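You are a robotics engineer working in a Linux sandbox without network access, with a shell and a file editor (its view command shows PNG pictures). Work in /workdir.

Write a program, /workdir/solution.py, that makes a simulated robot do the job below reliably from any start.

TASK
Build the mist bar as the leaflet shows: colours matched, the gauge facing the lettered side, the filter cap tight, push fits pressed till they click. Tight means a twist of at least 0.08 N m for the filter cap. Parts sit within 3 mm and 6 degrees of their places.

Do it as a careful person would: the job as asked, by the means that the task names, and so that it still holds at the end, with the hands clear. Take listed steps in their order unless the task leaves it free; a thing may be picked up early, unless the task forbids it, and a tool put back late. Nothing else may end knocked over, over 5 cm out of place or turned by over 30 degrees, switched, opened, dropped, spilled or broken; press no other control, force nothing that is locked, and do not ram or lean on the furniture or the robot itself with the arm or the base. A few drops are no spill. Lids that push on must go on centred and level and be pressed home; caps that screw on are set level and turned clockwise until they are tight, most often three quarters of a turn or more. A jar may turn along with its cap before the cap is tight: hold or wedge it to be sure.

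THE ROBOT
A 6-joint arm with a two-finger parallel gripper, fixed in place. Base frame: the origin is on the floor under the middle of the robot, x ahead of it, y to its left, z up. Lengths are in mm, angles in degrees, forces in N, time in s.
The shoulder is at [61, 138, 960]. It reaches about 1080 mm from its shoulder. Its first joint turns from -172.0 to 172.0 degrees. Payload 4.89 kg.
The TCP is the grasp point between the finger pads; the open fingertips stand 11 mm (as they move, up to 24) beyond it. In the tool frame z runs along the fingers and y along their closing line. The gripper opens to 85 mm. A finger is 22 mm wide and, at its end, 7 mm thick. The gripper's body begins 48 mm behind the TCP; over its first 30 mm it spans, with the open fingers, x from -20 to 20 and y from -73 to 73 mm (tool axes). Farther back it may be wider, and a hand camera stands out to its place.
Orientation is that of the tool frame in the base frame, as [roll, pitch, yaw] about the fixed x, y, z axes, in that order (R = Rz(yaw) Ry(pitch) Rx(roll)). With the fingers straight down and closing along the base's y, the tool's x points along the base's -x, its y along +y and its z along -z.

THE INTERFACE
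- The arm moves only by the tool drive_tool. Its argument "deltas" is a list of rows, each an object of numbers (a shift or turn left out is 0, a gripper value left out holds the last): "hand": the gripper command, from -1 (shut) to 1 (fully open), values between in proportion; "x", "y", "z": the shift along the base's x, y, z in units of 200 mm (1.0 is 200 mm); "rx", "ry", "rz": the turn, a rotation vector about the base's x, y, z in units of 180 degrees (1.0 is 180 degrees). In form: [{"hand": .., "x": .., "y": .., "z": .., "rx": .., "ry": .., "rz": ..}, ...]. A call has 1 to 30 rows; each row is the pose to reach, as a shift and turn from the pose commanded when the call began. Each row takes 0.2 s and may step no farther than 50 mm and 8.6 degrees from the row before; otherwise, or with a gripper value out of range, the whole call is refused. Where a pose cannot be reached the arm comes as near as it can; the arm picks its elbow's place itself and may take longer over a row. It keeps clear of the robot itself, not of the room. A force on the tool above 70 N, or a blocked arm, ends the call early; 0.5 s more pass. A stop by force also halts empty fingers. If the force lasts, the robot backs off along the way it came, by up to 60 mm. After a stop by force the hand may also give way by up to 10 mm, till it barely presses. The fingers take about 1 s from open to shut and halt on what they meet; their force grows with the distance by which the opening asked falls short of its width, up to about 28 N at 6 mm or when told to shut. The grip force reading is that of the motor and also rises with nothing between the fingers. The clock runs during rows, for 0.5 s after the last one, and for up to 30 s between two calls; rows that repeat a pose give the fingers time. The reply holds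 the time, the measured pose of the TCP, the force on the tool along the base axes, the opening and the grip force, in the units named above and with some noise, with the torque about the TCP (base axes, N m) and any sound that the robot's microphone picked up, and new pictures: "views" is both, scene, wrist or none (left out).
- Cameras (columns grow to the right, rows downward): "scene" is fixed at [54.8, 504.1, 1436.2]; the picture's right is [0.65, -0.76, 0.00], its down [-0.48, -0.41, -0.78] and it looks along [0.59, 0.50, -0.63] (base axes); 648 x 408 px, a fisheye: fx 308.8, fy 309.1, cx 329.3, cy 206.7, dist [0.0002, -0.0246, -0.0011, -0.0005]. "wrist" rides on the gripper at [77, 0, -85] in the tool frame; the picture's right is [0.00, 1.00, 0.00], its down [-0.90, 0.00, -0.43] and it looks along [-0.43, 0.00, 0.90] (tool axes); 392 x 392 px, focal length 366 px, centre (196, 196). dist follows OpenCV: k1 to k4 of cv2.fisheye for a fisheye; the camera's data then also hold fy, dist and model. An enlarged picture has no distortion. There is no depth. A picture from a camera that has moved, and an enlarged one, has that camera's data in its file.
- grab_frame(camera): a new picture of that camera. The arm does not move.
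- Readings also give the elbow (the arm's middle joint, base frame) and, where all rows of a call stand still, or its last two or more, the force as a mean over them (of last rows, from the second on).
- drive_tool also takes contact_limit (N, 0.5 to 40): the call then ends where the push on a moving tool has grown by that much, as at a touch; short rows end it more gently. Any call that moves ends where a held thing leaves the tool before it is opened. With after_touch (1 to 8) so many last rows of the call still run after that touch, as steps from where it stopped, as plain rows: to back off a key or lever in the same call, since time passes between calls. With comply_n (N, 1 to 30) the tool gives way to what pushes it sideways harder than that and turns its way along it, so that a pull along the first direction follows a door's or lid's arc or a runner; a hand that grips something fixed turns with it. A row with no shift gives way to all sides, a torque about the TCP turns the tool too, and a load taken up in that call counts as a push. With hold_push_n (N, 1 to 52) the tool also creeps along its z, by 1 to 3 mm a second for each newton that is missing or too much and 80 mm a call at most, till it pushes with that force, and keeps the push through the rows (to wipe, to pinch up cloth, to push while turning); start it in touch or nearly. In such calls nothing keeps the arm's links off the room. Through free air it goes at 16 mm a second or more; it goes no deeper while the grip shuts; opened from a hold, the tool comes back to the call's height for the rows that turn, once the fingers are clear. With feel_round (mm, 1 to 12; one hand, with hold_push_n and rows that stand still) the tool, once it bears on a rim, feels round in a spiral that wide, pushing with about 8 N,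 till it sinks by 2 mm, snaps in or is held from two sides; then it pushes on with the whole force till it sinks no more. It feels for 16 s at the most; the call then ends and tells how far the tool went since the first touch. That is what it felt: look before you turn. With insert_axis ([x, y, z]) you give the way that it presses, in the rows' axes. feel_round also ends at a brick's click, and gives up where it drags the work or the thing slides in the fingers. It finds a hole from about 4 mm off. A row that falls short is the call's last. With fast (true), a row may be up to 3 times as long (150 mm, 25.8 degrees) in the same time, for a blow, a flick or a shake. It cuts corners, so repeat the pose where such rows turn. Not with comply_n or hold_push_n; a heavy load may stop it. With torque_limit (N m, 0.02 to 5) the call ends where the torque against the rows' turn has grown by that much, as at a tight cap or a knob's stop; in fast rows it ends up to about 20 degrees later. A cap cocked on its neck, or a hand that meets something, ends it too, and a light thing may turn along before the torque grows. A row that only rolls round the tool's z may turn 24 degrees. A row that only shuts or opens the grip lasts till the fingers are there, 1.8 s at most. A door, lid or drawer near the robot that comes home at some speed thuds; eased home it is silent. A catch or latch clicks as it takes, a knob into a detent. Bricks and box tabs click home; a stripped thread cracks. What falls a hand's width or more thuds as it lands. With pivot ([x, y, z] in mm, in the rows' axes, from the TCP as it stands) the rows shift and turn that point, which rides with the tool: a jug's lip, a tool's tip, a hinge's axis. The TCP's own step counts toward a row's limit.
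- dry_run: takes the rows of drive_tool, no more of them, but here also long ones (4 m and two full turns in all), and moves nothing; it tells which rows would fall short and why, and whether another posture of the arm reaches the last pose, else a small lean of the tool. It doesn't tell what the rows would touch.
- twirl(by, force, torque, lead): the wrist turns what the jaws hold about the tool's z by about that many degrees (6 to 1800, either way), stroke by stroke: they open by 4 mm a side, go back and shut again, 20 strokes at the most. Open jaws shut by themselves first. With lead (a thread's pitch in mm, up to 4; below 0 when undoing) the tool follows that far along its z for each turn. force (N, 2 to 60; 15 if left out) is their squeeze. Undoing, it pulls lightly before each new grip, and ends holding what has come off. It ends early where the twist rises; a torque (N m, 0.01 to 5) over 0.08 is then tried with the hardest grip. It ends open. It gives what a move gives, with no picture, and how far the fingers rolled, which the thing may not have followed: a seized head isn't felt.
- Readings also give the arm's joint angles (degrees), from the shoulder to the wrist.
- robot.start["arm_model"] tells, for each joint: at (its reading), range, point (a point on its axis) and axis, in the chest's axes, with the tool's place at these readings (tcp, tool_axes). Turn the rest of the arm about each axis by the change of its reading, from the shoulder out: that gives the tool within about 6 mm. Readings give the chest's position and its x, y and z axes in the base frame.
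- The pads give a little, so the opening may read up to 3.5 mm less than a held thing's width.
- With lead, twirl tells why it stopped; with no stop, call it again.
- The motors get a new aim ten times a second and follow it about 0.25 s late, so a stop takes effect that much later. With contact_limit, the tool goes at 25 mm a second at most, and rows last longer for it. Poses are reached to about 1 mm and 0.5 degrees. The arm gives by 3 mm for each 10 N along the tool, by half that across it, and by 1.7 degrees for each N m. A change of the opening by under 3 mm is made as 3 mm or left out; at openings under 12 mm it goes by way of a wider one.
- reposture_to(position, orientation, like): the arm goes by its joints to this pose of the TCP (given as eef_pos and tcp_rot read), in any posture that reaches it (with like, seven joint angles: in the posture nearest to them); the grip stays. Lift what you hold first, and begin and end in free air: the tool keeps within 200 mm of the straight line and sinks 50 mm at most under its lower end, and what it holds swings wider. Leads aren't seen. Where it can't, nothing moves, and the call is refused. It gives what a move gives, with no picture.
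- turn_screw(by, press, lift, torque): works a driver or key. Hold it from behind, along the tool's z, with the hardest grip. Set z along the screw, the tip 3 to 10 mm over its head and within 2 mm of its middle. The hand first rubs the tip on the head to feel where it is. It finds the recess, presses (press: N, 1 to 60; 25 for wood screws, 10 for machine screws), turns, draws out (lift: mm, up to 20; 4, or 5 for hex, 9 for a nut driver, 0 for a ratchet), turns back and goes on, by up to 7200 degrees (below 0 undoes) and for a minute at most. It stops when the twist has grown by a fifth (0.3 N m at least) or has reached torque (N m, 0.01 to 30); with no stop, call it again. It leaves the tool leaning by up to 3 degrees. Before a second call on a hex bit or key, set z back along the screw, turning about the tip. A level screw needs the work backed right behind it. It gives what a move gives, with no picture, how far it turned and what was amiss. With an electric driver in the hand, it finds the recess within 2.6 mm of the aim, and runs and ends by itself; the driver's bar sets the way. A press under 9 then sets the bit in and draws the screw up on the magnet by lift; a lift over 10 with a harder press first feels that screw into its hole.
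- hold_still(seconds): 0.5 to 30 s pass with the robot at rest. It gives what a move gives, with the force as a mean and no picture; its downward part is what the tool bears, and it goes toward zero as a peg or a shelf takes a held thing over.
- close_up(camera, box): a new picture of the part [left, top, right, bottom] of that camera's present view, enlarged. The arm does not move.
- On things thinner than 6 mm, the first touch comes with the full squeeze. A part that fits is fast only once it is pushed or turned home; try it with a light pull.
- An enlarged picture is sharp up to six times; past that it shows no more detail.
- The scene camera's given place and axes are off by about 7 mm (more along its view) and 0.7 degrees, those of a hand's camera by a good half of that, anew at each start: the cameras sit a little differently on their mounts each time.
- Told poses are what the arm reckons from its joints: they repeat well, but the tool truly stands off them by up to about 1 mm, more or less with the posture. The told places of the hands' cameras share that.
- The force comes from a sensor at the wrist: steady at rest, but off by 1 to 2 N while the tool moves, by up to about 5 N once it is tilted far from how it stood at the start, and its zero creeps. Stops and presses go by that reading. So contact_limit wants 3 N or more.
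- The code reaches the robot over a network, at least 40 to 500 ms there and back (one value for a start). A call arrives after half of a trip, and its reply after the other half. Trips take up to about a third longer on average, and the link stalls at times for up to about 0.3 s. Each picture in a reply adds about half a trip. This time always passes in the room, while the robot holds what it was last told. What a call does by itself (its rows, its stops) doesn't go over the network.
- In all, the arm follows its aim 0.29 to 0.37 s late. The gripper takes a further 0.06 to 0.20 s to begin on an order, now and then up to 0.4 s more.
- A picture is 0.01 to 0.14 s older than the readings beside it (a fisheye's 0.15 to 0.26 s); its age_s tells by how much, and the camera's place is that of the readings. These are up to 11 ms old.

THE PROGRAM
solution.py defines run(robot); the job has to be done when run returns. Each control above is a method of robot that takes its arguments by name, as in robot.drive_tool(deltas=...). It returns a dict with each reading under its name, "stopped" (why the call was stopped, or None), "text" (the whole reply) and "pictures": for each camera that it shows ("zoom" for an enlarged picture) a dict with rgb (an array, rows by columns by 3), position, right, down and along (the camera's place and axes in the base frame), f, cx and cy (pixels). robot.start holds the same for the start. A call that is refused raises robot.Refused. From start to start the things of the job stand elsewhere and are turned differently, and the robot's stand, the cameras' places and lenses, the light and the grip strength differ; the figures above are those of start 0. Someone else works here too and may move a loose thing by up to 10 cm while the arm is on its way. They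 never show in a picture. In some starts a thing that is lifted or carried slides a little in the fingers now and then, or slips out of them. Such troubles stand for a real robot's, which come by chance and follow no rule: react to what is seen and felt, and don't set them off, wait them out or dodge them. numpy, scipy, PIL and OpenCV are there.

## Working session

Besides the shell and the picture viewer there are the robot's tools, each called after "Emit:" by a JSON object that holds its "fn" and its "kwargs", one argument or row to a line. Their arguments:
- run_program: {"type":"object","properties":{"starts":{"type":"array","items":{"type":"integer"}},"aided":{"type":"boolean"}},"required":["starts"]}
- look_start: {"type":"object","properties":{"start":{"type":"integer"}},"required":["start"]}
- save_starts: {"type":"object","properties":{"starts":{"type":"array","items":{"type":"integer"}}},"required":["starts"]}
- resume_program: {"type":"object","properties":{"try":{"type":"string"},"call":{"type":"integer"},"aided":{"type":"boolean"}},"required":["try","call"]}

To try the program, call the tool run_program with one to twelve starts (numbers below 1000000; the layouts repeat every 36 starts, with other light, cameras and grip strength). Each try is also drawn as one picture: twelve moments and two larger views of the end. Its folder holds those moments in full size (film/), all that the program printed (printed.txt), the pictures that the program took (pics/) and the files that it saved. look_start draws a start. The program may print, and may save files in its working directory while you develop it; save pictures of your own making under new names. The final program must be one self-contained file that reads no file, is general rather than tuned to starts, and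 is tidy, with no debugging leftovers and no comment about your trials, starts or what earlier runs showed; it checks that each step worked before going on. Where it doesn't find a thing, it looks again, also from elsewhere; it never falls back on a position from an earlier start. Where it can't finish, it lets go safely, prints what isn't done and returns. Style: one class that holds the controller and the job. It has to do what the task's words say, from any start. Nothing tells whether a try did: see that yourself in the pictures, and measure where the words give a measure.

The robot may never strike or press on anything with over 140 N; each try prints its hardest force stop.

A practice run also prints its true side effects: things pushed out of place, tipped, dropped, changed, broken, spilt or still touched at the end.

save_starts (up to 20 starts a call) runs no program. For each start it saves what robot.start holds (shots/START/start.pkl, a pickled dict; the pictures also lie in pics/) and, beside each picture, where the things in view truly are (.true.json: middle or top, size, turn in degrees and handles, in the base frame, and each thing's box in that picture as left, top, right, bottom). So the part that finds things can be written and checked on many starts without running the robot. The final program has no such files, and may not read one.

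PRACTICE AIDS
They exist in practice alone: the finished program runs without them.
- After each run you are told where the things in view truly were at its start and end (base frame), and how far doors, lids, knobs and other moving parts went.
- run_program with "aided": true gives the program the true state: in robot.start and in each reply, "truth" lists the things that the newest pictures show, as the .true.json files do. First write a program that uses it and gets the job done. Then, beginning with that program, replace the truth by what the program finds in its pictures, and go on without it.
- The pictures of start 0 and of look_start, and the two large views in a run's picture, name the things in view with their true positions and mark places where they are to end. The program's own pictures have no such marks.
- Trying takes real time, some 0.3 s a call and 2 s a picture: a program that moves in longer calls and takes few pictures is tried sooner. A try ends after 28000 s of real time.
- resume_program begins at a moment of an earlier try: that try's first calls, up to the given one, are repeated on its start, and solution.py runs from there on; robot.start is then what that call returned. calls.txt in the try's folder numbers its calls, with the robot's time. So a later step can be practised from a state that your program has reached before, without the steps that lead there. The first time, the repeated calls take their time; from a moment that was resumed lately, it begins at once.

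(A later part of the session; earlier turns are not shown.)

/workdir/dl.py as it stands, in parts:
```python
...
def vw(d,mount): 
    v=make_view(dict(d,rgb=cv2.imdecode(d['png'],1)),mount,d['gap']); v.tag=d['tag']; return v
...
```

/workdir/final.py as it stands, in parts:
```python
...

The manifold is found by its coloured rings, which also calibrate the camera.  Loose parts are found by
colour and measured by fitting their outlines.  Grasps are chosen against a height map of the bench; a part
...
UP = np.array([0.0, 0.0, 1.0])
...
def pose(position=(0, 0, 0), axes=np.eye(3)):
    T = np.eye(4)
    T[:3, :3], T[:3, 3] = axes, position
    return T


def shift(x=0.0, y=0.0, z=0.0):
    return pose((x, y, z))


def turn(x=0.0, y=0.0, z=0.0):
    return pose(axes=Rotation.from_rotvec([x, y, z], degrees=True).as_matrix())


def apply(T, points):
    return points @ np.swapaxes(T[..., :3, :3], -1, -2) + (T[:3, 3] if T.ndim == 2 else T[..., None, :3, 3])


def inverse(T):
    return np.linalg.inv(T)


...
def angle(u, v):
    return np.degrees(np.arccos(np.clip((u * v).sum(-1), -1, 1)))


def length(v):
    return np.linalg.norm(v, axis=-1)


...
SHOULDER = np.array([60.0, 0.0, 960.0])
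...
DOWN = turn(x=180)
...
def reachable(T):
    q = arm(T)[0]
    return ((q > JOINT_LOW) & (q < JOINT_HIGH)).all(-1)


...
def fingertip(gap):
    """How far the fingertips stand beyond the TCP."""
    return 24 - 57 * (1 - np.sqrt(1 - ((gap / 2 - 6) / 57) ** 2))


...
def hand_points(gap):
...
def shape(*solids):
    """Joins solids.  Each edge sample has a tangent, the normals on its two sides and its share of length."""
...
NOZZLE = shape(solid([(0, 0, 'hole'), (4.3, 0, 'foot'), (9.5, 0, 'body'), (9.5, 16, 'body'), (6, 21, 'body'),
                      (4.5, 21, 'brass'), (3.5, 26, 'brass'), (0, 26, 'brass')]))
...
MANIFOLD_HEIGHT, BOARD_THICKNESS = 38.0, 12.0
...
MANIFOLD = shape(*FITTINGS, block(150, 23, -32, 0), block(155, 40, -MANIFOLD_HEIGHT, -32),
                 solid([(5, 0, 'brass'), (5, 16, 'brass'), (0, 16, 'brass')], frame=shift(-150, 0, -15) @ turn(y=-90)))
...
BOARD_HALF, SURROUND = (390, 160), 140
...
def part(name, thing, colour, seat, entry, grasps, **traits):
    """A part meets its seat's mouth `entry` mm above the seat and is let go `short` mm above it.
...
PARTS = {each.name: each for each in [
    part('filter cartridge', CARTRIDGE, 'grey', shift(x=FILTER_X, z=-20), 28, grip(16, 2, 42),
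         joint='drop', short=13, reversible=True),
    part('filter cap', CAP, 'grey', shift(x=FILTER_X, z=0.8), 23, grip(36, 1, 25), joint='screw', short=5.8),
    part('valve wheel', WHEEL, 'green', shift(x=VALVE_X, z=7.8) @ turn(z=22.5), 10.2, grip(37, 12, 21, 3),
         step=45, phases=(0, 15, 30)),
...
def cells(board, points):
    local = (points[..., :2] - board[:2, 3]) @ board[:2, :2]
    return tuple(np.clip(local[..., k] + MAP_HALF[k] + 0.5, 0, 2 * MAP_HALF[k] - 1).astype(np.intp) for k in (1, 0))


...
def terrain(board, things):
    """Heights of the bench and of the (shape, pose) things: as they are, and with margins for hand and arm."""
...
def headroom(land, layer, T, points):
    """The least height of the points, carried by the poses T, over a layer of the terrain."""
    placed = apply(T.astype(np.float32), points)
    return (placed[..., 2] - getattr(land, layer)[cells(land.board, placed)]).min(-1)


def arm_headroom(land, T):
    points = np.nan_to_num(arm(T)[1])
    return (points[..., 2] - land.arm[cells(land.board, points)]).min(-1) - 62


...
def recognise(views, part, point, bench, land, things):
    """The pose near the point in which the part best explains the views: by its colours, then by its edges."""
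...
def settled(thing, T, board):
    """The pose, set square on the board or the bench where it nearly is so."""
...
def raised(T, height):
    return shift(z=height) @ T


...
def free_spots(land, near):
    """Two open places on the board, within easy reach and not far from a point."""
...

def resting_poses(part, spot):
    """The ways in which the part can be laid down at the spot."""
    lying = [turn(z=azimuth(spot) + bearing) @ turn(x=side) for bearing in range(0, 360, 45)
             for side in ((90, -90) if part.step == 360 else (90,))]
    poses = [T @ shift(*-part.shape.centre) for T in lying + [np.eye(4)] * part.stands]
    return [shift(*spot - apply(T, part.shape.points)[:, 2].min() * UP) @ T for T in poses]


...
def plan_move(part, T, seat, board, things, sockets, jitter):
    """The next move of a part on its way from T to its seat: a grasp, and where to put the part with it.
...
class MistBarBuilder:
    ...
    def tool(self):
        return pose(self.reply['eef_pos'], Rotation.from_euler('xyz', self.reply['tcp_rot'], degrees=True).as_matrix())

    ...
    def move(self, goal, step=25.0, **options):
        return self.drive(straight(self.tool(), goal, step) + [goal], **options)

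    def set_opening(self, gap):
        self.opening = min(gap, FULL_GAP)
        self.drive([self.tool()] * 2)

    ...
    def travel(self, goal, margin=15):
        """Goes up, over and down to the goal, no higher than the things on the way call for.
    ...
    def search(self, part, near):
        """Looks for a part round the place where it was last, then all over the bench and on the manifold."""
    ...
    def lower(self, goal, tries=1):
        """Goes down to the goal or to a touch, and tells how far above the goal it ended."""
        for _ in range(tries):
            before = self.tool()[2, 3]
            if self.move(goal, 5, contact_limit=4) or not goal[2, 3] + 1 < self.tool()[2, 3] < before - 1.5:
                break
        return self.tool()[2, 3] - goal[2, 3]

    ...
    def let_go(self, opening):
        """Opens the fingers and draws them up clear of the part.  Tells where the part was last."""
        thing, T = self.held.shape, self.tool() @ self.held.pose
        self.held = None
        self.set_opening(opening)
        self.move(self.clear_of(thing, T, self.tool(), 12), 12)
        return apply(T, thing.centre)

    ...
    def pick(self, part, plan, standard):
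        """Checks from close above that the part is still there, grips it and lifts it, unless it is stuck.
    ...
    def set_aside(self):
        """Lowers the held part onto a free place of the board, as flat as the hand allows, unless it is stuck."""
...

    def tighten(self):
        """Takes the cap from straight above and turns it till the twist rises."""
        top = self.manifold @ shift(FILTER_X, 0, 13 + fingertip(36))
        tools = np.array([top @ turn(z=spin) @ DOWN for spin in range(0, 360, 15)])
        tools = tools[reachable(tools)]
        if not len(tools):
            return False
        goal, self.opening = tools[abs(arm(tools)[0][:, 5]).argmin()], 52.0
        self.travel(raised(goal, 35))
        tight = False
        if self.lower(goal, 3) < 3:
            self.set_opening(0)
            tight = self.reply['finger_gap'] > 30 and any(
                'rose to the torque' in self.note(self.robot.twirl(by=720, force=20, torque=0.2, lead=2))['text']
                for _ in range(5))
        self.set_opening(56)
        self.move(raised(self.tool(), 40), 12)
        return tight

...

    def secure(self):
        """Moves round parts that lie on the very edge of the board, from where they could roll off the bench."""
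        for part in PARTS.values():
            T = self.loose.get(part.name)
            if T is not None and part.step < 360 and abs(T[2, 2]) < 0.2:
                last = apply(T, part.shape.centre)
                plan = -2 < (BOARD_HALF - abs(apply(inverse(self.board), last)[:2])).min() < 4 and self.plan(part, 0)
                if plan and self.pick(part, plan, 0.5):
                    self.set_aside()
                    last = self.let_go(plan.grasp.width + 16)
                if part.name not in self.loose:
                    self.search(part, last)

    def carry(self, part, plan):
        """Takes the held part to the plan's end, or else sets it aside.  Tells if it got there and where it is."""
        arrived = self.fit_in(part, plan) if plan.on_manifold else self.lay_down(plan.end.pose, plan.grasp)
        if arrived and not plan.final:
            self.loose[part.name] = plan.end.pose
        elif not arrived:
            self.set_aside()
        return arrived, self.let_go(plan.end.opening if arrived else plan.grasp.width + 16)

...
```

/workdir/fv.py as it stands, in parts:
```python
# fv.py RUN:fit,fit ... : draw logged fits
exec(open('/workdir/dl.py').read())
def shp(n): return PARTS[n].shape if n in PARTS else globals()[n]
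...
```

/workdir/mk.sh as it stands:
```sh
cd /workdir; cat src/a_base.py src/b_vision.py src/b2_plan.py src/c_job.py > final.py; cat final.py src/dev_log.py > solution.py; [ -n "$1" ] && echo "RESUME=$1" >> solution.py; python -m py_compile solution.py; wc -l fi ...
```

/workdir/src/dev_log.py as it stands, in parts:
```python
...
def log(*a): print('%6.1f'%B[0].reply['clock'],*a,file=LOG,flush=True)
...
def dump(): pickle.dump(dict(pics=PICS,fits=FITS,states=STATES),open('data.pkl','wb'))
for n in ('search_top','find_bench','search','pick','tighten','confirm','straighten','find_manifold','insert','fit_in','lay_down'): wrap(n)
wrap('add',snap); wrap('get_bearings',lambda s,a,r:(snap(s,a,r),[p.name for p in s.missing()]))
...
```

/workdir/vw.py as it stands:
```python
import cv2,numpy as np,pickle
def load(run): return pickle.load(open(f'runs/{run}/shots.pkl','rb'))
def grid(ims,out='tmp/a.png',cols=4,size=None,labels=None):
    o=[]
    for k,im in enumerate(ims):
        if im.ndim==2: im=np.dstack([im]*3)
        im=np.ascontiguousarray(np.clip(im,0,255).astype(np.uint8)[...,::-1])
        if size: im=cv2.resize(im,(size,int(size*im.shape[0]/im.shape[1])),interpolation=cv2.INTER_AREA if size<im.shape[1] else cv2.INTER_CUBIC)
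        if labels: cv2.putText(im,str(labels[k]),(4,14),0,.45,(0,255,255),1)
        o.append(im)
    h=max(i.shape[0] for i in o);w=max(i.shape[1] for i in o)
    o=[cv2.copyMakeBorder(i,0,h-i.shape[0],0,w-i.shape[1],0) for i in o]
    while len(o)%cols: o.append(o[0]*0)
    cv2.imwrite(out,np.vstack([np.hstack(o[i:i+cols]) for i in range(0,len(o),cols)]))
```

View /workdir/tmp/a.png

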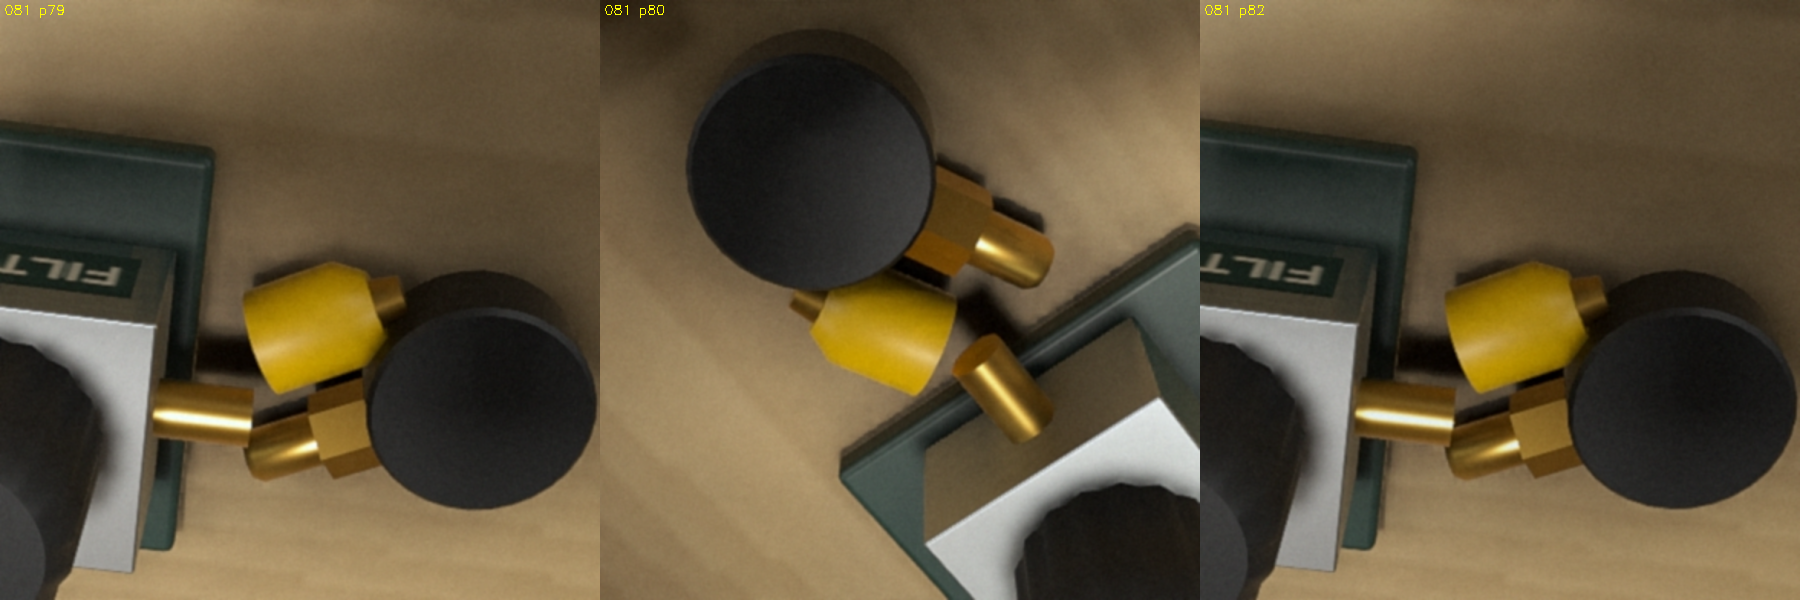

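```bash
cd /workdir && cat dl.py | head -20 | cut -c1-200; cat > t48.py <<'EOF'
exec(open('/workdir/dl.py').read())
import time
seed=int(sys.argv[1]); rng=np.random.default_rng(seed); out=[]
runs=sorted(glob.glob('runs/03[0246]_start*/data.pkl')); names=list(PARTS); t0=time.time()
S=[]
for r in runs:
    D=pickle.load(open(r,'rb')); S.append((r[5:-9],D['states'][min(D['states'])]))
while time.time()-t0<float(sys.argv[2]):
    r,st=S[rng.integers(len(S))]; k=rng.integers(len(names)); part=PARTS[names[k]]
    board,man=st['board'],st['manifold']
    others={n:T for n,T in st['loose'].items() if names.index(n)>k}
    fixed=[(MANIFOLD,man)]+[(PARTS[n].shape,man@PARTS[n].seat) for n in names[:k]]
    things=fixed+[(PARTS[n].shape,T) for n,T in others.items()]
    land=terrain(board,things)
    for _ in range(3000):
        z=rng.choice([0,6],p=[.8,.2]); spot=apply(board,np.array([rng.uniform(-380,380),rng.uniform(-150,150),z]))
        P=resting_poses(part,spot); T=P[rng.integers(len(P))]; T=shift(*spot)@turn(z=rng.uniform(0,45))@shift(*-spot)@T
        if z and land.exact[cells(board,spot)]<spot[2]-1: continue
        pts=part.shape.skin[::3].astype(np.float32)
        if headroom(land,'exact',T,pts)>-0.3 and headroom(land,'near',T,pts)<-1: break
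    else: continue
    t=time.time()
    plan=plan_move(part,T,man@part.seat,board,things,st['sockets'],lambda c:np.zeros(c))
    near=sorted((round(length(apply(O,PARTS[n].shape.skin[::9])[:,None]-apply(T,part.shape.skin[::19])).min()),n) for n,O in others.items())[:2]
    alone=None
    if plan is None: alone=plan_move(part,T,man@part.seat,board,fixed,st['sockets'],lambda c:np.zeros(c)) is not None
    loc=apply(inverse(man),apply(T,part.shape.centre))
    print(r,part.name,'z',z,'man',np.round(loc),'board',np.round(apply(inverse(board),spot)[:2]),'rho %d'%length((spot-SHOULDER)[:2]),'up %.0f'%T[2,2],near[:1],'NONE alone=%s'%alone if plan is None else 'cost %.1f'%plan.cost,'%.0fs'%(time.time()-t),flush=True)
    out.append(dict(run=r,name=part.name,T=T,others=others,fixed_k=k,state=st,ok=plan is not None,alone=alone))
pickle.dump(out,open('tmp/nook_%d.pkl'%seed,'wb'))
EOF
(OMP_NUM_THREADS=1 python t48.py 1 520 > tmp/nook1.txt 2>&1 & OMP_NUM_THREADS=1 python t48.py 2 520 > tmp/nook2.txt 2>&1; wait); cat tmp/nook[12].txt | wc -l; grep -h NONE tmp/nook[12].txt | cut -c1-200; tail -3 tmp/nook1.txt | cut -c1-200
```

```text
import pickle,glob,time,sys,os,re
from vw import grid
exec(''.join(open('/workdir/src/'+f).read() for f in ('a_base.py','b_vision.py','b2_plan.py','c_job.py')))
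def desc(T): return np.r_[T[:3,3],np.degrees(np.arctan2(T[1,0],T[0,0]))].round(1).tolist()
def loadd(path):
    D=pickle.load(open(path,'rb')); D['start']=int(re.findall(r'start(\d+)',path)[0]); return D
def vw(d,mount): 
    v=make_view(dict(d,rgb=cv2.imdecode(d['png'],1)),mount,d['gap']); v.tag=d['tag']; return v
def draw(v,sh,T,z=2,land=None,im=None,col=(0,255,255)):
    if im is None: im=cv2.resize(v.rgb,None,fx=z,fy=z,interpolation=cv2.INTER_CUBIC)
    for u in project(v,apply(T,sh.points[outline(v,sh,T,land)])): cv2.circle(im,tuple(((u+.5)*z*16-8).astype(int).tolist()),12,col,-1,cv2.LINE_AA,4)
    return im
223
030_start3045 blue riser z 0 man [131. 148. -31.] board [131. 138.] rho 1023 up 0 [(2, 'red nozzle')] NONE alone=True 14s
036_start3073 valve wheel z 0 man [306. -38. -20.] board [306. -49.] rho 754 up 0 [(8, 'blue riser')] NONE alone=True 13s
036_start3078 red riser z 0 man [-320. -134.  -31.] board [309. -37.] rho 777 up 0 [(11, 'blue riser')] NONE alone=True 12s
030_start3052 yellow riser z 0 man [ 48. -51. -31.] board [-68.  -2.] rho 786 up 0 [(137, 'gauge')] NONE alone=False 17s
032_start3058 valve wheel z 0 man [175. 144. -20.] board [214.  21.] rho 760 up 0 [(1, 'red riser')] cost 14.7 5s
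030_start3042 red nozzle z 0 man [-165.  -21.  -29.] board [118. -30.] rho 723 up 0 [(157, 'yellow nozzle')] cost 18.0 5s
034_start3072 gauge z 0 man [-182.  -95.  -29.] board [-204.  -76.] rho 750 up 0 [] cost 20.5 16s
```

```bash
cd /workdir && cat > t49.py <<'EOF'
exec(open('/workdir/dl.py').read())
import time
seed=int(sys.argv[1]); rng=np.random.default_rng(seed); out=[]
runs=sorted(glob.glob('runs/03[0246]_start*/data.pkl')); names=list(PARTS); t0=time.time()
S=[]
for r in runs:
    D=pickle.load(open(r,'rb')); S.append((r[5:-9],D['states'][min(D['states'])]))
while time.time()-t0<float(sys.argv[2]):
    r,st=S[rng.integers(len(S))]; k=rng.integers(len(names)); part=PARTS[names[k]]
    board,man=st['board'],st['manifold']
    others={n:T for n,T in st['loose'].items() if names.index(n)>k}
    fixed=[(MANIFOLD,man)]+[(PARTS[n].shape,man@PARTS[n].seat) for n in names[:k]]
    things=fixed+[(PARTS[n].shape,T) for n,T in others.items()]
    land=terrain(board,things)
    z=rng.choice([0,6],p=[.6,.4]); side=rng.choice([-1,1]); x=rng.uniform(-130,130)
    R=man[:3,:3]; base=pose(axes=R)@turn(z=rng.choice([0,180])+rng.normal(0,3))@turn(y=90)@turn(z=90*(part.step==360))@shift(*-part.shape.centre)
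    if part.stands and rng.random()<.25: base=shift(*-part.shape.centre)
    pts=part.shape.skin[::3].astype(np.float32)
    for y in np.arange(25,80,0.5):
        spot=apply(man,np.array([x,side*y,z-MANIFOLD_HEIGHT])); T=shift(*spot-apply(base,part.shape.points)[:,2].min()*UP)@base
        if headroom(land,'exact',T,pts)>-0.6: break
    else: continue
    if z and y>40: continue
    t=time.time()
    plan=plan_move(part,T,man@part.seat,board,things,st['sockets'],lambda c:np.zeros(c))
    loc=apply(inverse(man),apply(T,part.shape.centre))
    print(r,part.name,'z',z,'man',np.round(loc),'rho %d'%length((spot-SHOULDER)[:2]),'up %.0f'%T[2,2],'NONE' if plan is None else 'cost %.1f w%d'%(plan.cost,plan.grasp.width),'%.0fs'%(time.time()-t),flush=True)
    out.append(dict(run=r,name=part.name,T=T,others=others,fixed_k=k,state=st,ok=plan is not None))
pickle.dump(out,open('tmp/side_%d.pkl'%seed,'wb'))
EOF
(OMP_NUM_THREADS=1 python t49.py 1 520 > tmp/side1.txt 2>&1 & OMP_NUM_THREADS=1 python t49.py 2 520 > tmp/side2.txt 2>&1; wait); cat tmp/side[12].txt | wc -l; grep -h NONE tmp/side[12].txt | sort -k2 | cut -c1-200; echo; cat tmp/side[12].txt | awk '{print $2,$3,($0~/NONE/)}' | sort | uniq -c
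```

```text
194

     22 blue nozzle 0
     23 blue riser 0
     18 filter cap 0
     25 filter cartridge 0
      9 gauge z 0
     18 red nozzle 0
     17 red riser 0
     16 valve wheel 0
     21 yellow nozzle 0
     25 yellow riser 0
```

```bash
cd /workdir && python - <<'EOF'
p='src/b2_plan.py'; s=open(p).read()
s=s.replace('''def resting_poses(part, spot):''','''def rake_stroke(part, T, land):
    """The first and last pose of the shut hand on top of the part, for drawing it into the open; or None."""
    skin, hand, strokes = apply(T, part.shape.skin[::7]).astype(np.float32), hand_points(0)[::3], []
    top = np.append(apply(T, part.shape.centre)[:2], skin[:, 2].max())
    home = free_spots(land, top)[0]
    for bearing in range(0, 360, 15):
        way = turn(z=bearing)[:3, 0]
        steps = np.array([shift(*distance * way) for distance in range(0, 29, 4)])
        blocked, tight = (np.maximum(-1 - headroom(land, layer, steps, skin), 0).sum() for layer in ('exact', 'wide'))
        for flip, lean in product((0, 180), (0, -15, 15, -30, 30)):
            tools = steps @ shift(*top - 6 * way) @ turn(z=bearing + flip) @ turn(x=lean) @ DOWN @ shift(z=-fingertip(0))
            room = np.minimum(headroom(land, 'near', tools, hand), arm_headroom(land, tools)).min()
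            if room > 0 and reachable(tools).all():
                strokes.append((blocked + (tight + abs(lean) + length(top + 28 * way - home)) / 10, tools[[0, -1]]))
    return min(strokes, key=lambda stroke: stroke[0])[1] if strokes else None


def resting_poses(part, spot):''')
open(p,'w').write(s)
p='src/c_job.py'; s=open(p).read()
old=s[s.index("    def secure(self):"):s.index("    def carry(self, part, plan):")]
new='''    def put_away(self, part):
        """Moves a loose part to an open place of the board.  False if it wasn't gripped."""
        last, plan = apply(self.loose[part.name], part.shape.centre), self.plan(part, 0)
        gripped = plan is not None and self.pick(part, plan, 0.5)
        if gripped:
            self.set_aside()
            last = self.let_go(plan.grasp.width + 16)
        if part.name not in self.loose:
            self.search(part, last)
        return gripped

    def secure(self):
        """Moves round parts that lie on the very edge of the board, from where they could roll off the bench."""
        for part in PARTS.values():
            T = self.loose.get(part.name)
            if T is not None and part.step < 360 and abs(T[2, 2]) < 0.2:
                if -2 < (BOARD_HALF - abs(apply(inverse(self.board) @ T, part.shape.centre)[:2])).min() < 4:
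                    self.put_away(part)

    def make_room(self, part):
        """Frees a part that no grasp can reach: a loose neighbour is taken away, or else the part is raked out."""
        skins = {name: apply(T, PARTS[name].shape.skin[::19]) for name, T in self.loose.items()}
        own = skins.pop(part.name)
        if not any(self.put_away(PARTS[name]) for name, skin in skins.items() if length(skin[:, None] - own).min() < 25):
            self.rake(part)

'''
s=s.replace(old,new)
s=s.replace('''    def tighten(self):''','''    def rake(self, part):
        """Draws a part toward open space under the tips of the shut fingers."""
        stroke = rake_stroke(part, self.loose[part.name], self.land([part.name]))
        if stroke is None:
            return
        first, last = stroke
        self.set_opening(0)
        self.travel(raised(first, 15))
        height = self.lower(raised(first, -4), 2) - 4
        if abs(height) < 3:
            self.move(raised(last, height), 3, contact_limit=10)
        self.move(raised(self.tool(), 25), 5)

    def tighten(self):''')
s=s.replace('''            if plan is None:
                del self.loose[part.name]
''','''            if plan is None:
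                if lost:
                    self.make_room(part)
                del self.loose[part.name]
''')
open(p,'w').write(s)
p='src/dev_log.py'; s=open(p).read()
s=s.replace("for n in ('search_top',","for n in ('put_away','rake','make_room','search_top',")
open(p,'w').write(s)
EOF
sh mk.sh; awk 'length>120' final.py
cat > t50.py <<'EOF'
exec(open('/workdir/dl.py').read())
names=list(PARTS)
E=[e for s in (1,2) for e in pickle.load(open('tmp/nook_%d.pkl'%s,'rb')) if not e['ok']]
D=pickle.load(open('runs/036_start3081/data.pkl','rb')); st=D['states'][403]; s2=D['states'][312]
import numpy as np
B=MistBarBuilder.__new__(MistBarBuilder)
# 3081 pose from log
v=[vw(D['pics'][i],D['pics'][i]['mount']) for i in (79,80)]
things=[(MANIFOLD,st['manifold'])]+[(PARTS[n].shape,st['manifold']@PARTS[n].seat) for n in st['mounted']]+[(PARTS[n].shape,T) for n,T in st['loose'].items()]
f=recognise(v,PARTS['yellow nozzle'],np.array([585.8,673.3,741.5]),st['bench'],terrain(st['board'],things),things)
E.append(dict(run='3081',name='yellow nozzle',T=settled(NOZZLE,f.pose,st['board']),others=st['loose'],fixed_k=7,state=st))
for e in E:
    st=e['state']; part=PARTS[e['name']]; man,board=st['manifold'],st['board']
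    things=[(MANIFOLD,man)]+[(PARTS[n].shape,man@PARTS[n].seat) for n in names[:e['fixed_k']]]+[(PARTS[n].shape,T) for n,T in e['others'].items()]
    t=time.time(); s=rake_stroke(part,e['T'],terrain(board,things)); t=time.time()-t
    if s is None: print(e['run'],e['name'],'no stroke'); continue
    way=(s[1]-s[0])[:3,3]
    res=[plan_move(part,shift(*way*k)@e['T'],man@part.seat,board,things,st['sockets'],lambda c:np.zeros(c)) is not None for k in (.3,.5,1)]
    print(e['run'],e['name'],'way(man)',np.round(way@man[:3,:3]),'axis(man)',np.round(e['T'][:3,2]@man[:3,:3],2),'tilt %.0f'%angle(s[0][:3,2],-UP),res,'%.1fs'%t)
EOF
python t50.py 2>&1 | cut -c1-200
```

```text
1627 final.py
            tools = steps @ shift(*top - 6 * way) @ turn(z=bearing + flip) @ turn(x=lean) @ DOWN @ shift(z=-fingertip(0))
        if not any(self.put_away(PARTS[name]) for name, skin in skins.items() if length(skin[:, None] - own).min() < 25):
030_start3045 blue riser way(man) [-27.  -8.   0.] axis(man) [-0.84 -0.54  0.  ] tilt 30 [True, True, True] 0.2s
036_start3073 valve wheel way(man) [-21. -19.   0.] axis(man) [-0.58  0.81 -0.  ] tilt 0 [True, True, True] 0.1s
036_start3078 red riser no stroke
030_start3052 yellow riser way(man) [ 24. -15.  -0.] axis(man) [-0.98 -0.2   0.  ] tilt 0 [True, True, True] 0.3s
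3081 yellow nozzle way(man) [  1. -28.   0.] axis(man) [-0.88 -0.48  0.  ] tilt 0 [False, False, True] 0.1s
```

```bash
cd /workdir && python - <<'EOF'
p='src/b2_plan.py'; s=open(p).read()
s=s.replace('''            tools = steps @ shift(*top - 6 * way) @ turn(z=bearing + flip) @ turn(x=lean) @ DOWN @ shift(z=-fingertip(0))
''','''            tips = steps @ shift(*top - 6 * way) @ turn(z=bearing + flip) @ turn(x=lean) @ DOWN
            tools = tips @ shift(z=-fingertip(0))
''')
open(p,'w').write(s)
p='src/c_job.py'; s=open(p).read()
s=s.replace('''        if not any(self.put_away(PARTS[name]) for name, skin in skins.items() if length(skin[:, None] - own).min() < 25):
''','''        neighbours = [PARTS[name] for name, skin in skins.items() if length(skin[:, None] - own).min() < 25]
        if not any(self.put_away(neighbour) for neighbour in neighbours):
''')
open(p,'w').write(s)
EOF
sh mk.sh "('/workdir/runs/036_start3081/data.pkl',312,366.2)"; awk 'length>120' final.py; echo "MistBarBuilder.put_away=lambda s,p: False" >> solution.py; grep -n "^31[1-3] " runs/036_start3081/calls.txt
```

```text
1629 final.py
311:311 844.4 s drive_tool
312:312 846.1 s drive_tool
313:313 850.6 s drive_tool
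```

Emit:
{"fn": "resume_program", "kwargs": {
  "try": "036_start3081",
  "call": 312
}}

```text
start 3081: the program ran to its end; ended at 1282 s after 174 calls; force stops 0; side effects: none; picture: runs/037_start3081/film.png
truly, at the start (base frame, mm): mist bar manifold middle [715.0, 558.0, 760.0], turned -47.0 degrees; filter cartridge middle [426.0, 784.0, 754.0], turned 16.0 degrees; riser pipe middle [859.0, 358.0, 739.0], turned 36.0 degrees; riser pipe middle [889.0, 337.0, 763.0], turned -47.0 degrees; mist nozzle middle [599.0, 437.0, 729.0], turned 174.0 degrees; riser pipe middle [930.0, 294.0, 769.0], turned -47.0 degrees; mist nozzle middle [805.0, 364.0, 741.0], turned 113.0 degrees; filter cap middle [483.0, 603.0, 747.0], turned -8.0 degrees; valve wheel middle [488.0, 744.0, 743.0], turned 110.0 degrees; pressure gauge middle [585.0, 697.0, 741.0], turned -110.0 degrees
truly, at the end (base frame, mm): mist bar manifold middle [715.0, 558.0, 760.0], turned -47.0 degrees; riser pipe middle [701.0, 572.0, 782.0], turned -43.0 degrees; mist nozzle middle [701.0, 572.0, 811.0], turned 142.0 degrees; riser pipe middle [736.0, 536.0, 788.0], turned -41.0 degrees; mist nozzle middle [736.0, 536.0, 823.0], turned -85.0 degrees; riser pipe middle [770.0, 500.0, 794.0], turned -45.0 degrees; mist nozzle middle [770.0, 500.0, 835.0], turned -115.0 degrees; filter cap middle [633.0, 645.0, 786.0], turned -7.0 degrees; valve wheel middle [667.0, 608.0, 789.0], turned 89.0 degrees; pressure gauge middle [805.0, 463.0, 788.0], turned -46.0 degrees; mist bar board middle [726.0, 561.0, 732.0], turned -47.0 degrees; mist bar leaflet middle [1040.0, 850.0, 853.0], turned -46.0 degrees
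truly, parts that move: saucers drawer slides from 0 (shut) to 270 (open) mm: 0 at the start, 0 to 0 on the way, 0 at the end
The mist bar is built.
```

```bash
cd /workdir && grep -vE "nudge|has_room|ease_in|array\(" runs/037_start3081/log.txt | head -44 | cut -c1-210; tail -3 solution.py | cut -c1-150
```

```text
 846.1 [312] secure None
 898.8   rec yellow nozzle q0.79 c0.96 m620 [585.8, 673.2, 741.8] tilt 89 pics [8, 9]
 898.8 [333] search yellow nozzle True
 898.8 [333] plan yellow nozzle None
 913.4     call 336 drive_tool stopped in row 5: the force on the tool changed by as much as was asked; the commanded pose now lies on the row's line, as far along as the tool got F [0.1, -0.1, 1.3] gap 0.0
 915.1     call 337 drive_tool stopped in row 2: the force on the tool changed by as much as was asked; the commanded pose now lies on the row's line, as far along as the tool got F [-0.4, 0.0, 1.0] gap 0.0
 916.4 [337] lower (4.0, 'F', [-0.4, 0.0, 1.0], 'gap', 0.0)
 921.6 [339] rake yellow nozzle None
 921.6 [339] make_room yellow nozzle None
 940.5   rec yellow nozzle q0.89 c0.91 m767 [581.7, 660.2, 741.5] tilt 89 pics [11, 12]
 940.5 [346] search yellow nozzle True
 940.5 [346] plan yellow nozzle None
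 959.2     call 349 drive_tool stopped in row 5: the force on the tool changed by as much as was asked; the commanded pose now lies on the row's line, as far along as the tool got F [0.2, 0.1, 1.4] gap 0.0
 961.0     call 350 drive_tool stopped in row 2: the force on the tool changed by as much as was asked; the commanded pose now lies on the row's line, as far along as the tool got F [0.2, -0.1, 1.2] gap 0.0
 962.2 [350] lower (4.0, 'F', [0.2, -0.1, 1.2], 'gap', 0.0)
 967.6 [352] rake yellow nozzle None
 967.6 [352] make_room yellow nozzle None
 985.8   rec yellow nozzle q0.81 c0.94 m902 [576.7, 661.6, 741.9] tilt 120 pics [14, 15]
 985.8 [359] search yellow nozzle True
 985.8 [359] plan yellow nozzle tilt 10>44 w29 cost4.9/23.8 open 45,45 halt [551.2, 594.8, 741.6, 4.8, 90.0]
 998.3   fit#0 pick red nozzle q0.82 shown 167 d [-0.2, 0.0, -0.0] rot [0.0, 0.0, -0.1]
1002.3 [363] lower (-0.1, 'F', [0.3, 0.1, 0.9], 'gap', 45.2)
1006.6 [365] pick yellow nozzle True
1006.6     call 366 drive_tool stopped in row 3: the held thing left the tool; the commanded pose is now the measured one F [-0.3, 0.2, 0.3] gap 0.0
1007.5 [366] lay_down False
1007.5 [366] set_aside [568.9, 656.0, 792.3, -170.3, -4.0, -136.1]
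1011.2 [368] carry yellow nozzle (False, 'left at', [-176.2, -29.5, 3.4])
1030.3   rec yellow nozzle q0.73 c0.87 m699 [576.1, 652.2, 742.2] tilt 89 pics [18, 19]
1030.3 [375] search yellow nozzle True
1030.3 [375] plan yellow nozzle tilt 44>45 w19 cost3.6/14.1 open 28,35 final
1046.4   fit#1 pick red nozzle q0.91 shown 131 d [0.4, 0.2, -0.0] rot [0.0, -0.0, -0.3]
1050.1 [379] lower (0.5, 'F', [2.2, 1.3, 2.1], 'gap', 28.3)
1054.4 [381] pick yellow nozzle True
1062.3   fit#2 measure_held red nozzle q0.73 shown 110 d [0.3, 0.4, 0.2] rot [-0.6, -0.6, -0.6]
1062.3 [384] measure_held (np.True_, '#2', 'q0 0.73', 'best', [8], [np.float64(0.8)], 'tip', [-0.3, 0.5, 0.7], 'rot', [-0.5, -1.3, -0.6])
1062.3   fit#3 track_manifold MANIFOLD_TOP q0.84 shown 444 d [-0.2, -0.1, -0.3] rot [0.0, 0.0, 0.1]
1066.2     call 388 drive_tool stopped in row 4: the force on the tool changed by as much as was asked; the commanded pose now lies on the row's line, as far along as the tool got F [1.8, -0.1, 3.0] gap 18.9
1067.7 [388] lower (5.6, 'F', [-0.2, -0.5, 0.5], 'gap', 18.9)
1075.0     call 394 drive_tool heard: snap F [1.1, -0.7, 11.8] gap 18.9
1079.3 [396] insert yellow nozzle True
1079.3 [396] fit_in yellow nozzle True
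1082.6 [398] carry yellow nozzle (True, 'left at', [24.9, 0.3, 52.3])
1097.0   fit#4 track_manifold MANIFOLD_TOP q0.88 shown 1149 d [0.2, 0.2, 0.0] rot [-0.0, -0.0, -0.0]
1097.0   fit#5 seen_at_seat red nozzle q0.66 shown 262 d [-0.1, 0.0, 0.2] rot [-0.4, -0.2, 1.0]
RESUME=None
RESUME=('/workdir/runs/036_start3081/data.pkl',312,366.2)
MistBarBuilder.put_away=lambda s,p: False
```

```bash
cd /workdir && cat > t51.py <<'EOF'
import re,glob,collections
C=collections.defaultdict(lambda:[0,0]); rows=[]
for f in sorted(glob.glob('runs/0[123]*_start*/log.txt')):
    if f[5:8] not in ('019','020','021','025','028','030','032','034','036','037'): continue
    L=open(f).read().splitlines(); cur=None
    for i,l in enumerate(L):
        m=re.search(r'\] plan (.*?) tilt (\d+)>(\d+) w(\d+) cost([\d.]+)',l)
        if m:
            cur=(m.group(1).split()[-1],int(m.group(4))); info=m.group(0)[7:]; C[cur][0]+=1; done=False
        if cur and not done and ('left the tool' in l):
            C[cur][1]+=1; done=True; rows.append((f[5:-8],l.split()[0],info))
for k in sorted(C): print(k,C[k],end='; ')
print()
for r in rows: print(*r)
EOF
python t51.py | cut -c1-1800
```

```text
('cap', 36) [91, 0]; ('cartridge', 16) [92, 3]; ('cartridge', 44) [2, 0]; ('gauge', 18) [57, 0]; ('gauge', 40) [119, 3]; ('gauge', 63) [7, 1]; ('nozzle', 19) [352, 5]; ('nozzle', 26) [21, 1]; ('nozzle', 29) [16, 2]; ('riser', 15) [310, 9]; ('riser', 43) [3, 0]; ('riser', 51) [21, 0]; ('wheel', 37) [93, 0]; 
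019_start227 277.3 filter cartridge tilt 0>0 w16 cost1.4
019_start229 1341.8 gauge tilt 38>52 w40 cost2.0
019_start232 715.3 red nozzle tilt 37>51 w19 cost2.5
020_start242 563.3 red riser tilt 37>51 w15 cost2.9
020_start243 545.7 red riser tilt 29>59 w15 cost2.9
020_start243 596.2 red riser tilt 0>0 w15 cost2.2
021_start251 932.8 gauge tilt 45>45 w40 cost1.8
021_start277 945.6 gauge tilt 0>0 w63 cost2.9
025_start3027 774.1 red nozzle tilt 24>5 w26 cost3.0
030_start3050 743.8 blue riser tilt 15>14 w15 cost1.6
030_start3051 314.7 filter cartridge tilt 0>0 w16 cost1.4
030_start3051 372.6 filter cartridge tilt 0>0 w16 cost1.4
030_start3051 826.8 blue riser tilt 14>14 w15 cost1.6
032_start3055 1025.5 blue nozzle tilt 51>38 w19 cost2.3
032_start3059 792.0 blue riser tilt 15>14 w15 cost1.6
032_start3063 824.5 red nozzle tilt 51>38 w19 cost2.3
034_start3067 983.8 blue riser tilt 14>15 w15 cost1.6
034_start3067 1028.4 blue riser tilt 15>38 w15 cost1.4
034_start3070 305.6 red nozzle tilt 51>38 w19 cost2.3
034_start3071 585.7 red riser tilt 37>52 w15 cost2.9
034_start3072 1002.7 gauge tilt 0>0 w40 cost1.8
036_start3079 761.0 red nozzle tilt 33>60 w19 cost3.4
036_start3081 839.1 yellow nozzle tilt 7>7 w29 cost3.9
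037_start3081 1006.6 yellow nozzle tilt 10>44 w29 cost4.9
```

```bash
cd /workdir && sh mk.sh "('/workdir/runs/036_start3081/data.pkl',312,366.2)"; tail -2 solution.py | cut -c1-120
```

```text
1629 final.py
RESUME=None
RESUME=('/workdir/runs/036_start3081/data.pkl',312,366.2)
```

Emit:
{"fn": "resume_program", "kwargs": {
  "try": "036_start3081",
  "call": 312
}}

```text
start 3081: the program ran to its end; ended at 1241 s after 155 calls; force stops 0; side effects: none; picture: runs/038_start3081/film.png
truly, at the start (base frame, mm): mist bar manifold middle [715.0, 558.0, 760.0], turned -47.0 degrees; filter cartridge middle [426.0, 784.0, 754.0], turned 16.0 degrees; riser pipe middle [859.0, 358.0, 739.0], turned 36.0 degrees; riser pipe middle [889.0, 337.0, 763.0], turned -47.0 degrees; mist nozzle middle [599.0, 437.0, 729.0], turned 174.0 degrees; riser pipe middle [930.0, 294.0, 769.0], turned -47.0 degrees; mist nozzle middle [805.0, 364.0, 741.0], turned 113.0 degrees; filter cap middle [483.0, 603.0, 747.0], turned -8.0 degrees; valve wheel middle [488.0, 744.0, 743.0], turned 110.0 degrees; pressure gauge middle [585.0, 697.0, 741.0], turned -110.0 degrees
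truly, at the end (base frame, mm): mist bar manifold middle [715.0, 558.0, 760.0], turned -46.0 degrees; riser pipe middle [701.0, 572.0, 782.0], turned -43.0 degrees; mist nozzle middle [701.0, 572.0, 811.0], turned 142.0 degrees; riser pipe middle [736.0, 536.0, 788.0], turned -41.0 degrees; mist nozzle middle [736.0, 536.0, 823.0], turned 24.0 degrees; riser pipe middle [770.0, 500.0, 794.0], turned -45.0 degrees; mist nozzle middle [770.0, 500.0, 835.0], turned -96.0 degrees; filter cap middle [632.0, 645.0, 786.0], turned -7.0 degrees; valve wheel middle [667.0, 608.0, 789.0], turned 89.0 degrees; pressure gauge middle [805.0, 463.0, 788.0], turned -46.0 degrees; mist bar board middle [726.0, 561.0, 732.0], turned -47.0 degrees; mist bar leaflet middle [1040.0, 850.0, 853.0], turned -46.0 degrees
truly, parts that move: saucers drawer slides from 0 (shut) to 270 (open) mm: 0 at the start, 0 to 0 on the way, 0 at the end
The mist bar is built.
```

```bash
cd /workdir && grep -vE "nudge|has_room|ease_in|array\(|lower|fit#" runs/038_start3081/log.txt | head -24 | cut -c1-170; sh mk.sh; tail -1 solution.py; cp final.py tmp/final_v12.py
```

```text
 846.1 [312] secure None
 900.0   rec yellow nozzle q0.79 c0.96 m621 [585.7, 673.2, 741.7] tilt 89 pics [8, 9]
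 900.0 [333] search yellow nozzle True
 900.0 [333] plan yellow nozzle None
 900.0 [333] plan gauge tilt 51>37 w40 cost3.0/15.0 open 56,56 port
 941.2 [339] pick gauge True
 955.9     call 344 drive_tool stopped in row 10: the force on the tool changed by as much as was asked; the commanded pose now lies on the row's line, as far along as th
 958.5     call 345 drive_tool stopped in row 2: the force on the tool changed by as much as was asked; the commanded pose now lies on the row's line, as far along as the
 959.6 [345] set_aside [457.2, 716.9, 760.4, 179.9, -50.2, 150.2]
 981.9   rec gauge q0.81 c0.69 m2551 [435.1, 730.1, 741.2] tilt 90 pics [12, 13]
 981.9 [354] search gauge True
 981.9 [354] put_away gauge True
 981.9 [354] make_room yellow nozzle None
1005.7   rec yellow nozzle q0.86 c0.92 m919 [586.1, 674.1, 741.3] tilt 90 pics [15, 16]
1005.7 [361] search yellow nozzle True
1005.7 [361] plan yellow nozzle tilt 45>45 w19 cost2.6/9.2 open 35,35 final
1028.2 [368] pick yellow nozzle True
1036.9 [371] measure_held (np.True_, '#2', 'q0 0.62', 'best', [1], [np.float64(0.87)], 'tip', [-0.5, 1.0, -0.4], 'rot', [0.1, 2.9, -0.1])
1040.9     call 375 drive_tool stopped in row 4: the force on the tool changed by as much as was asked; the commanded pose now lies on the row's line, as far along as the
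1049.6     call 381 drive_tool heard: snap F [1.9, 1.8, 9.2] gap 18.9
1054.0 [383] insert yellow nozzle True
1054.0 [383] fit_in yellow nozzle True
1057.5 [385] carry yellow nozzle (True, 'left at', [25.0, 0.5, 53.1])
1071.1 [390] look_at_seat yellow nozzle lean 1.0
1629 final.py
RESUME=None
```

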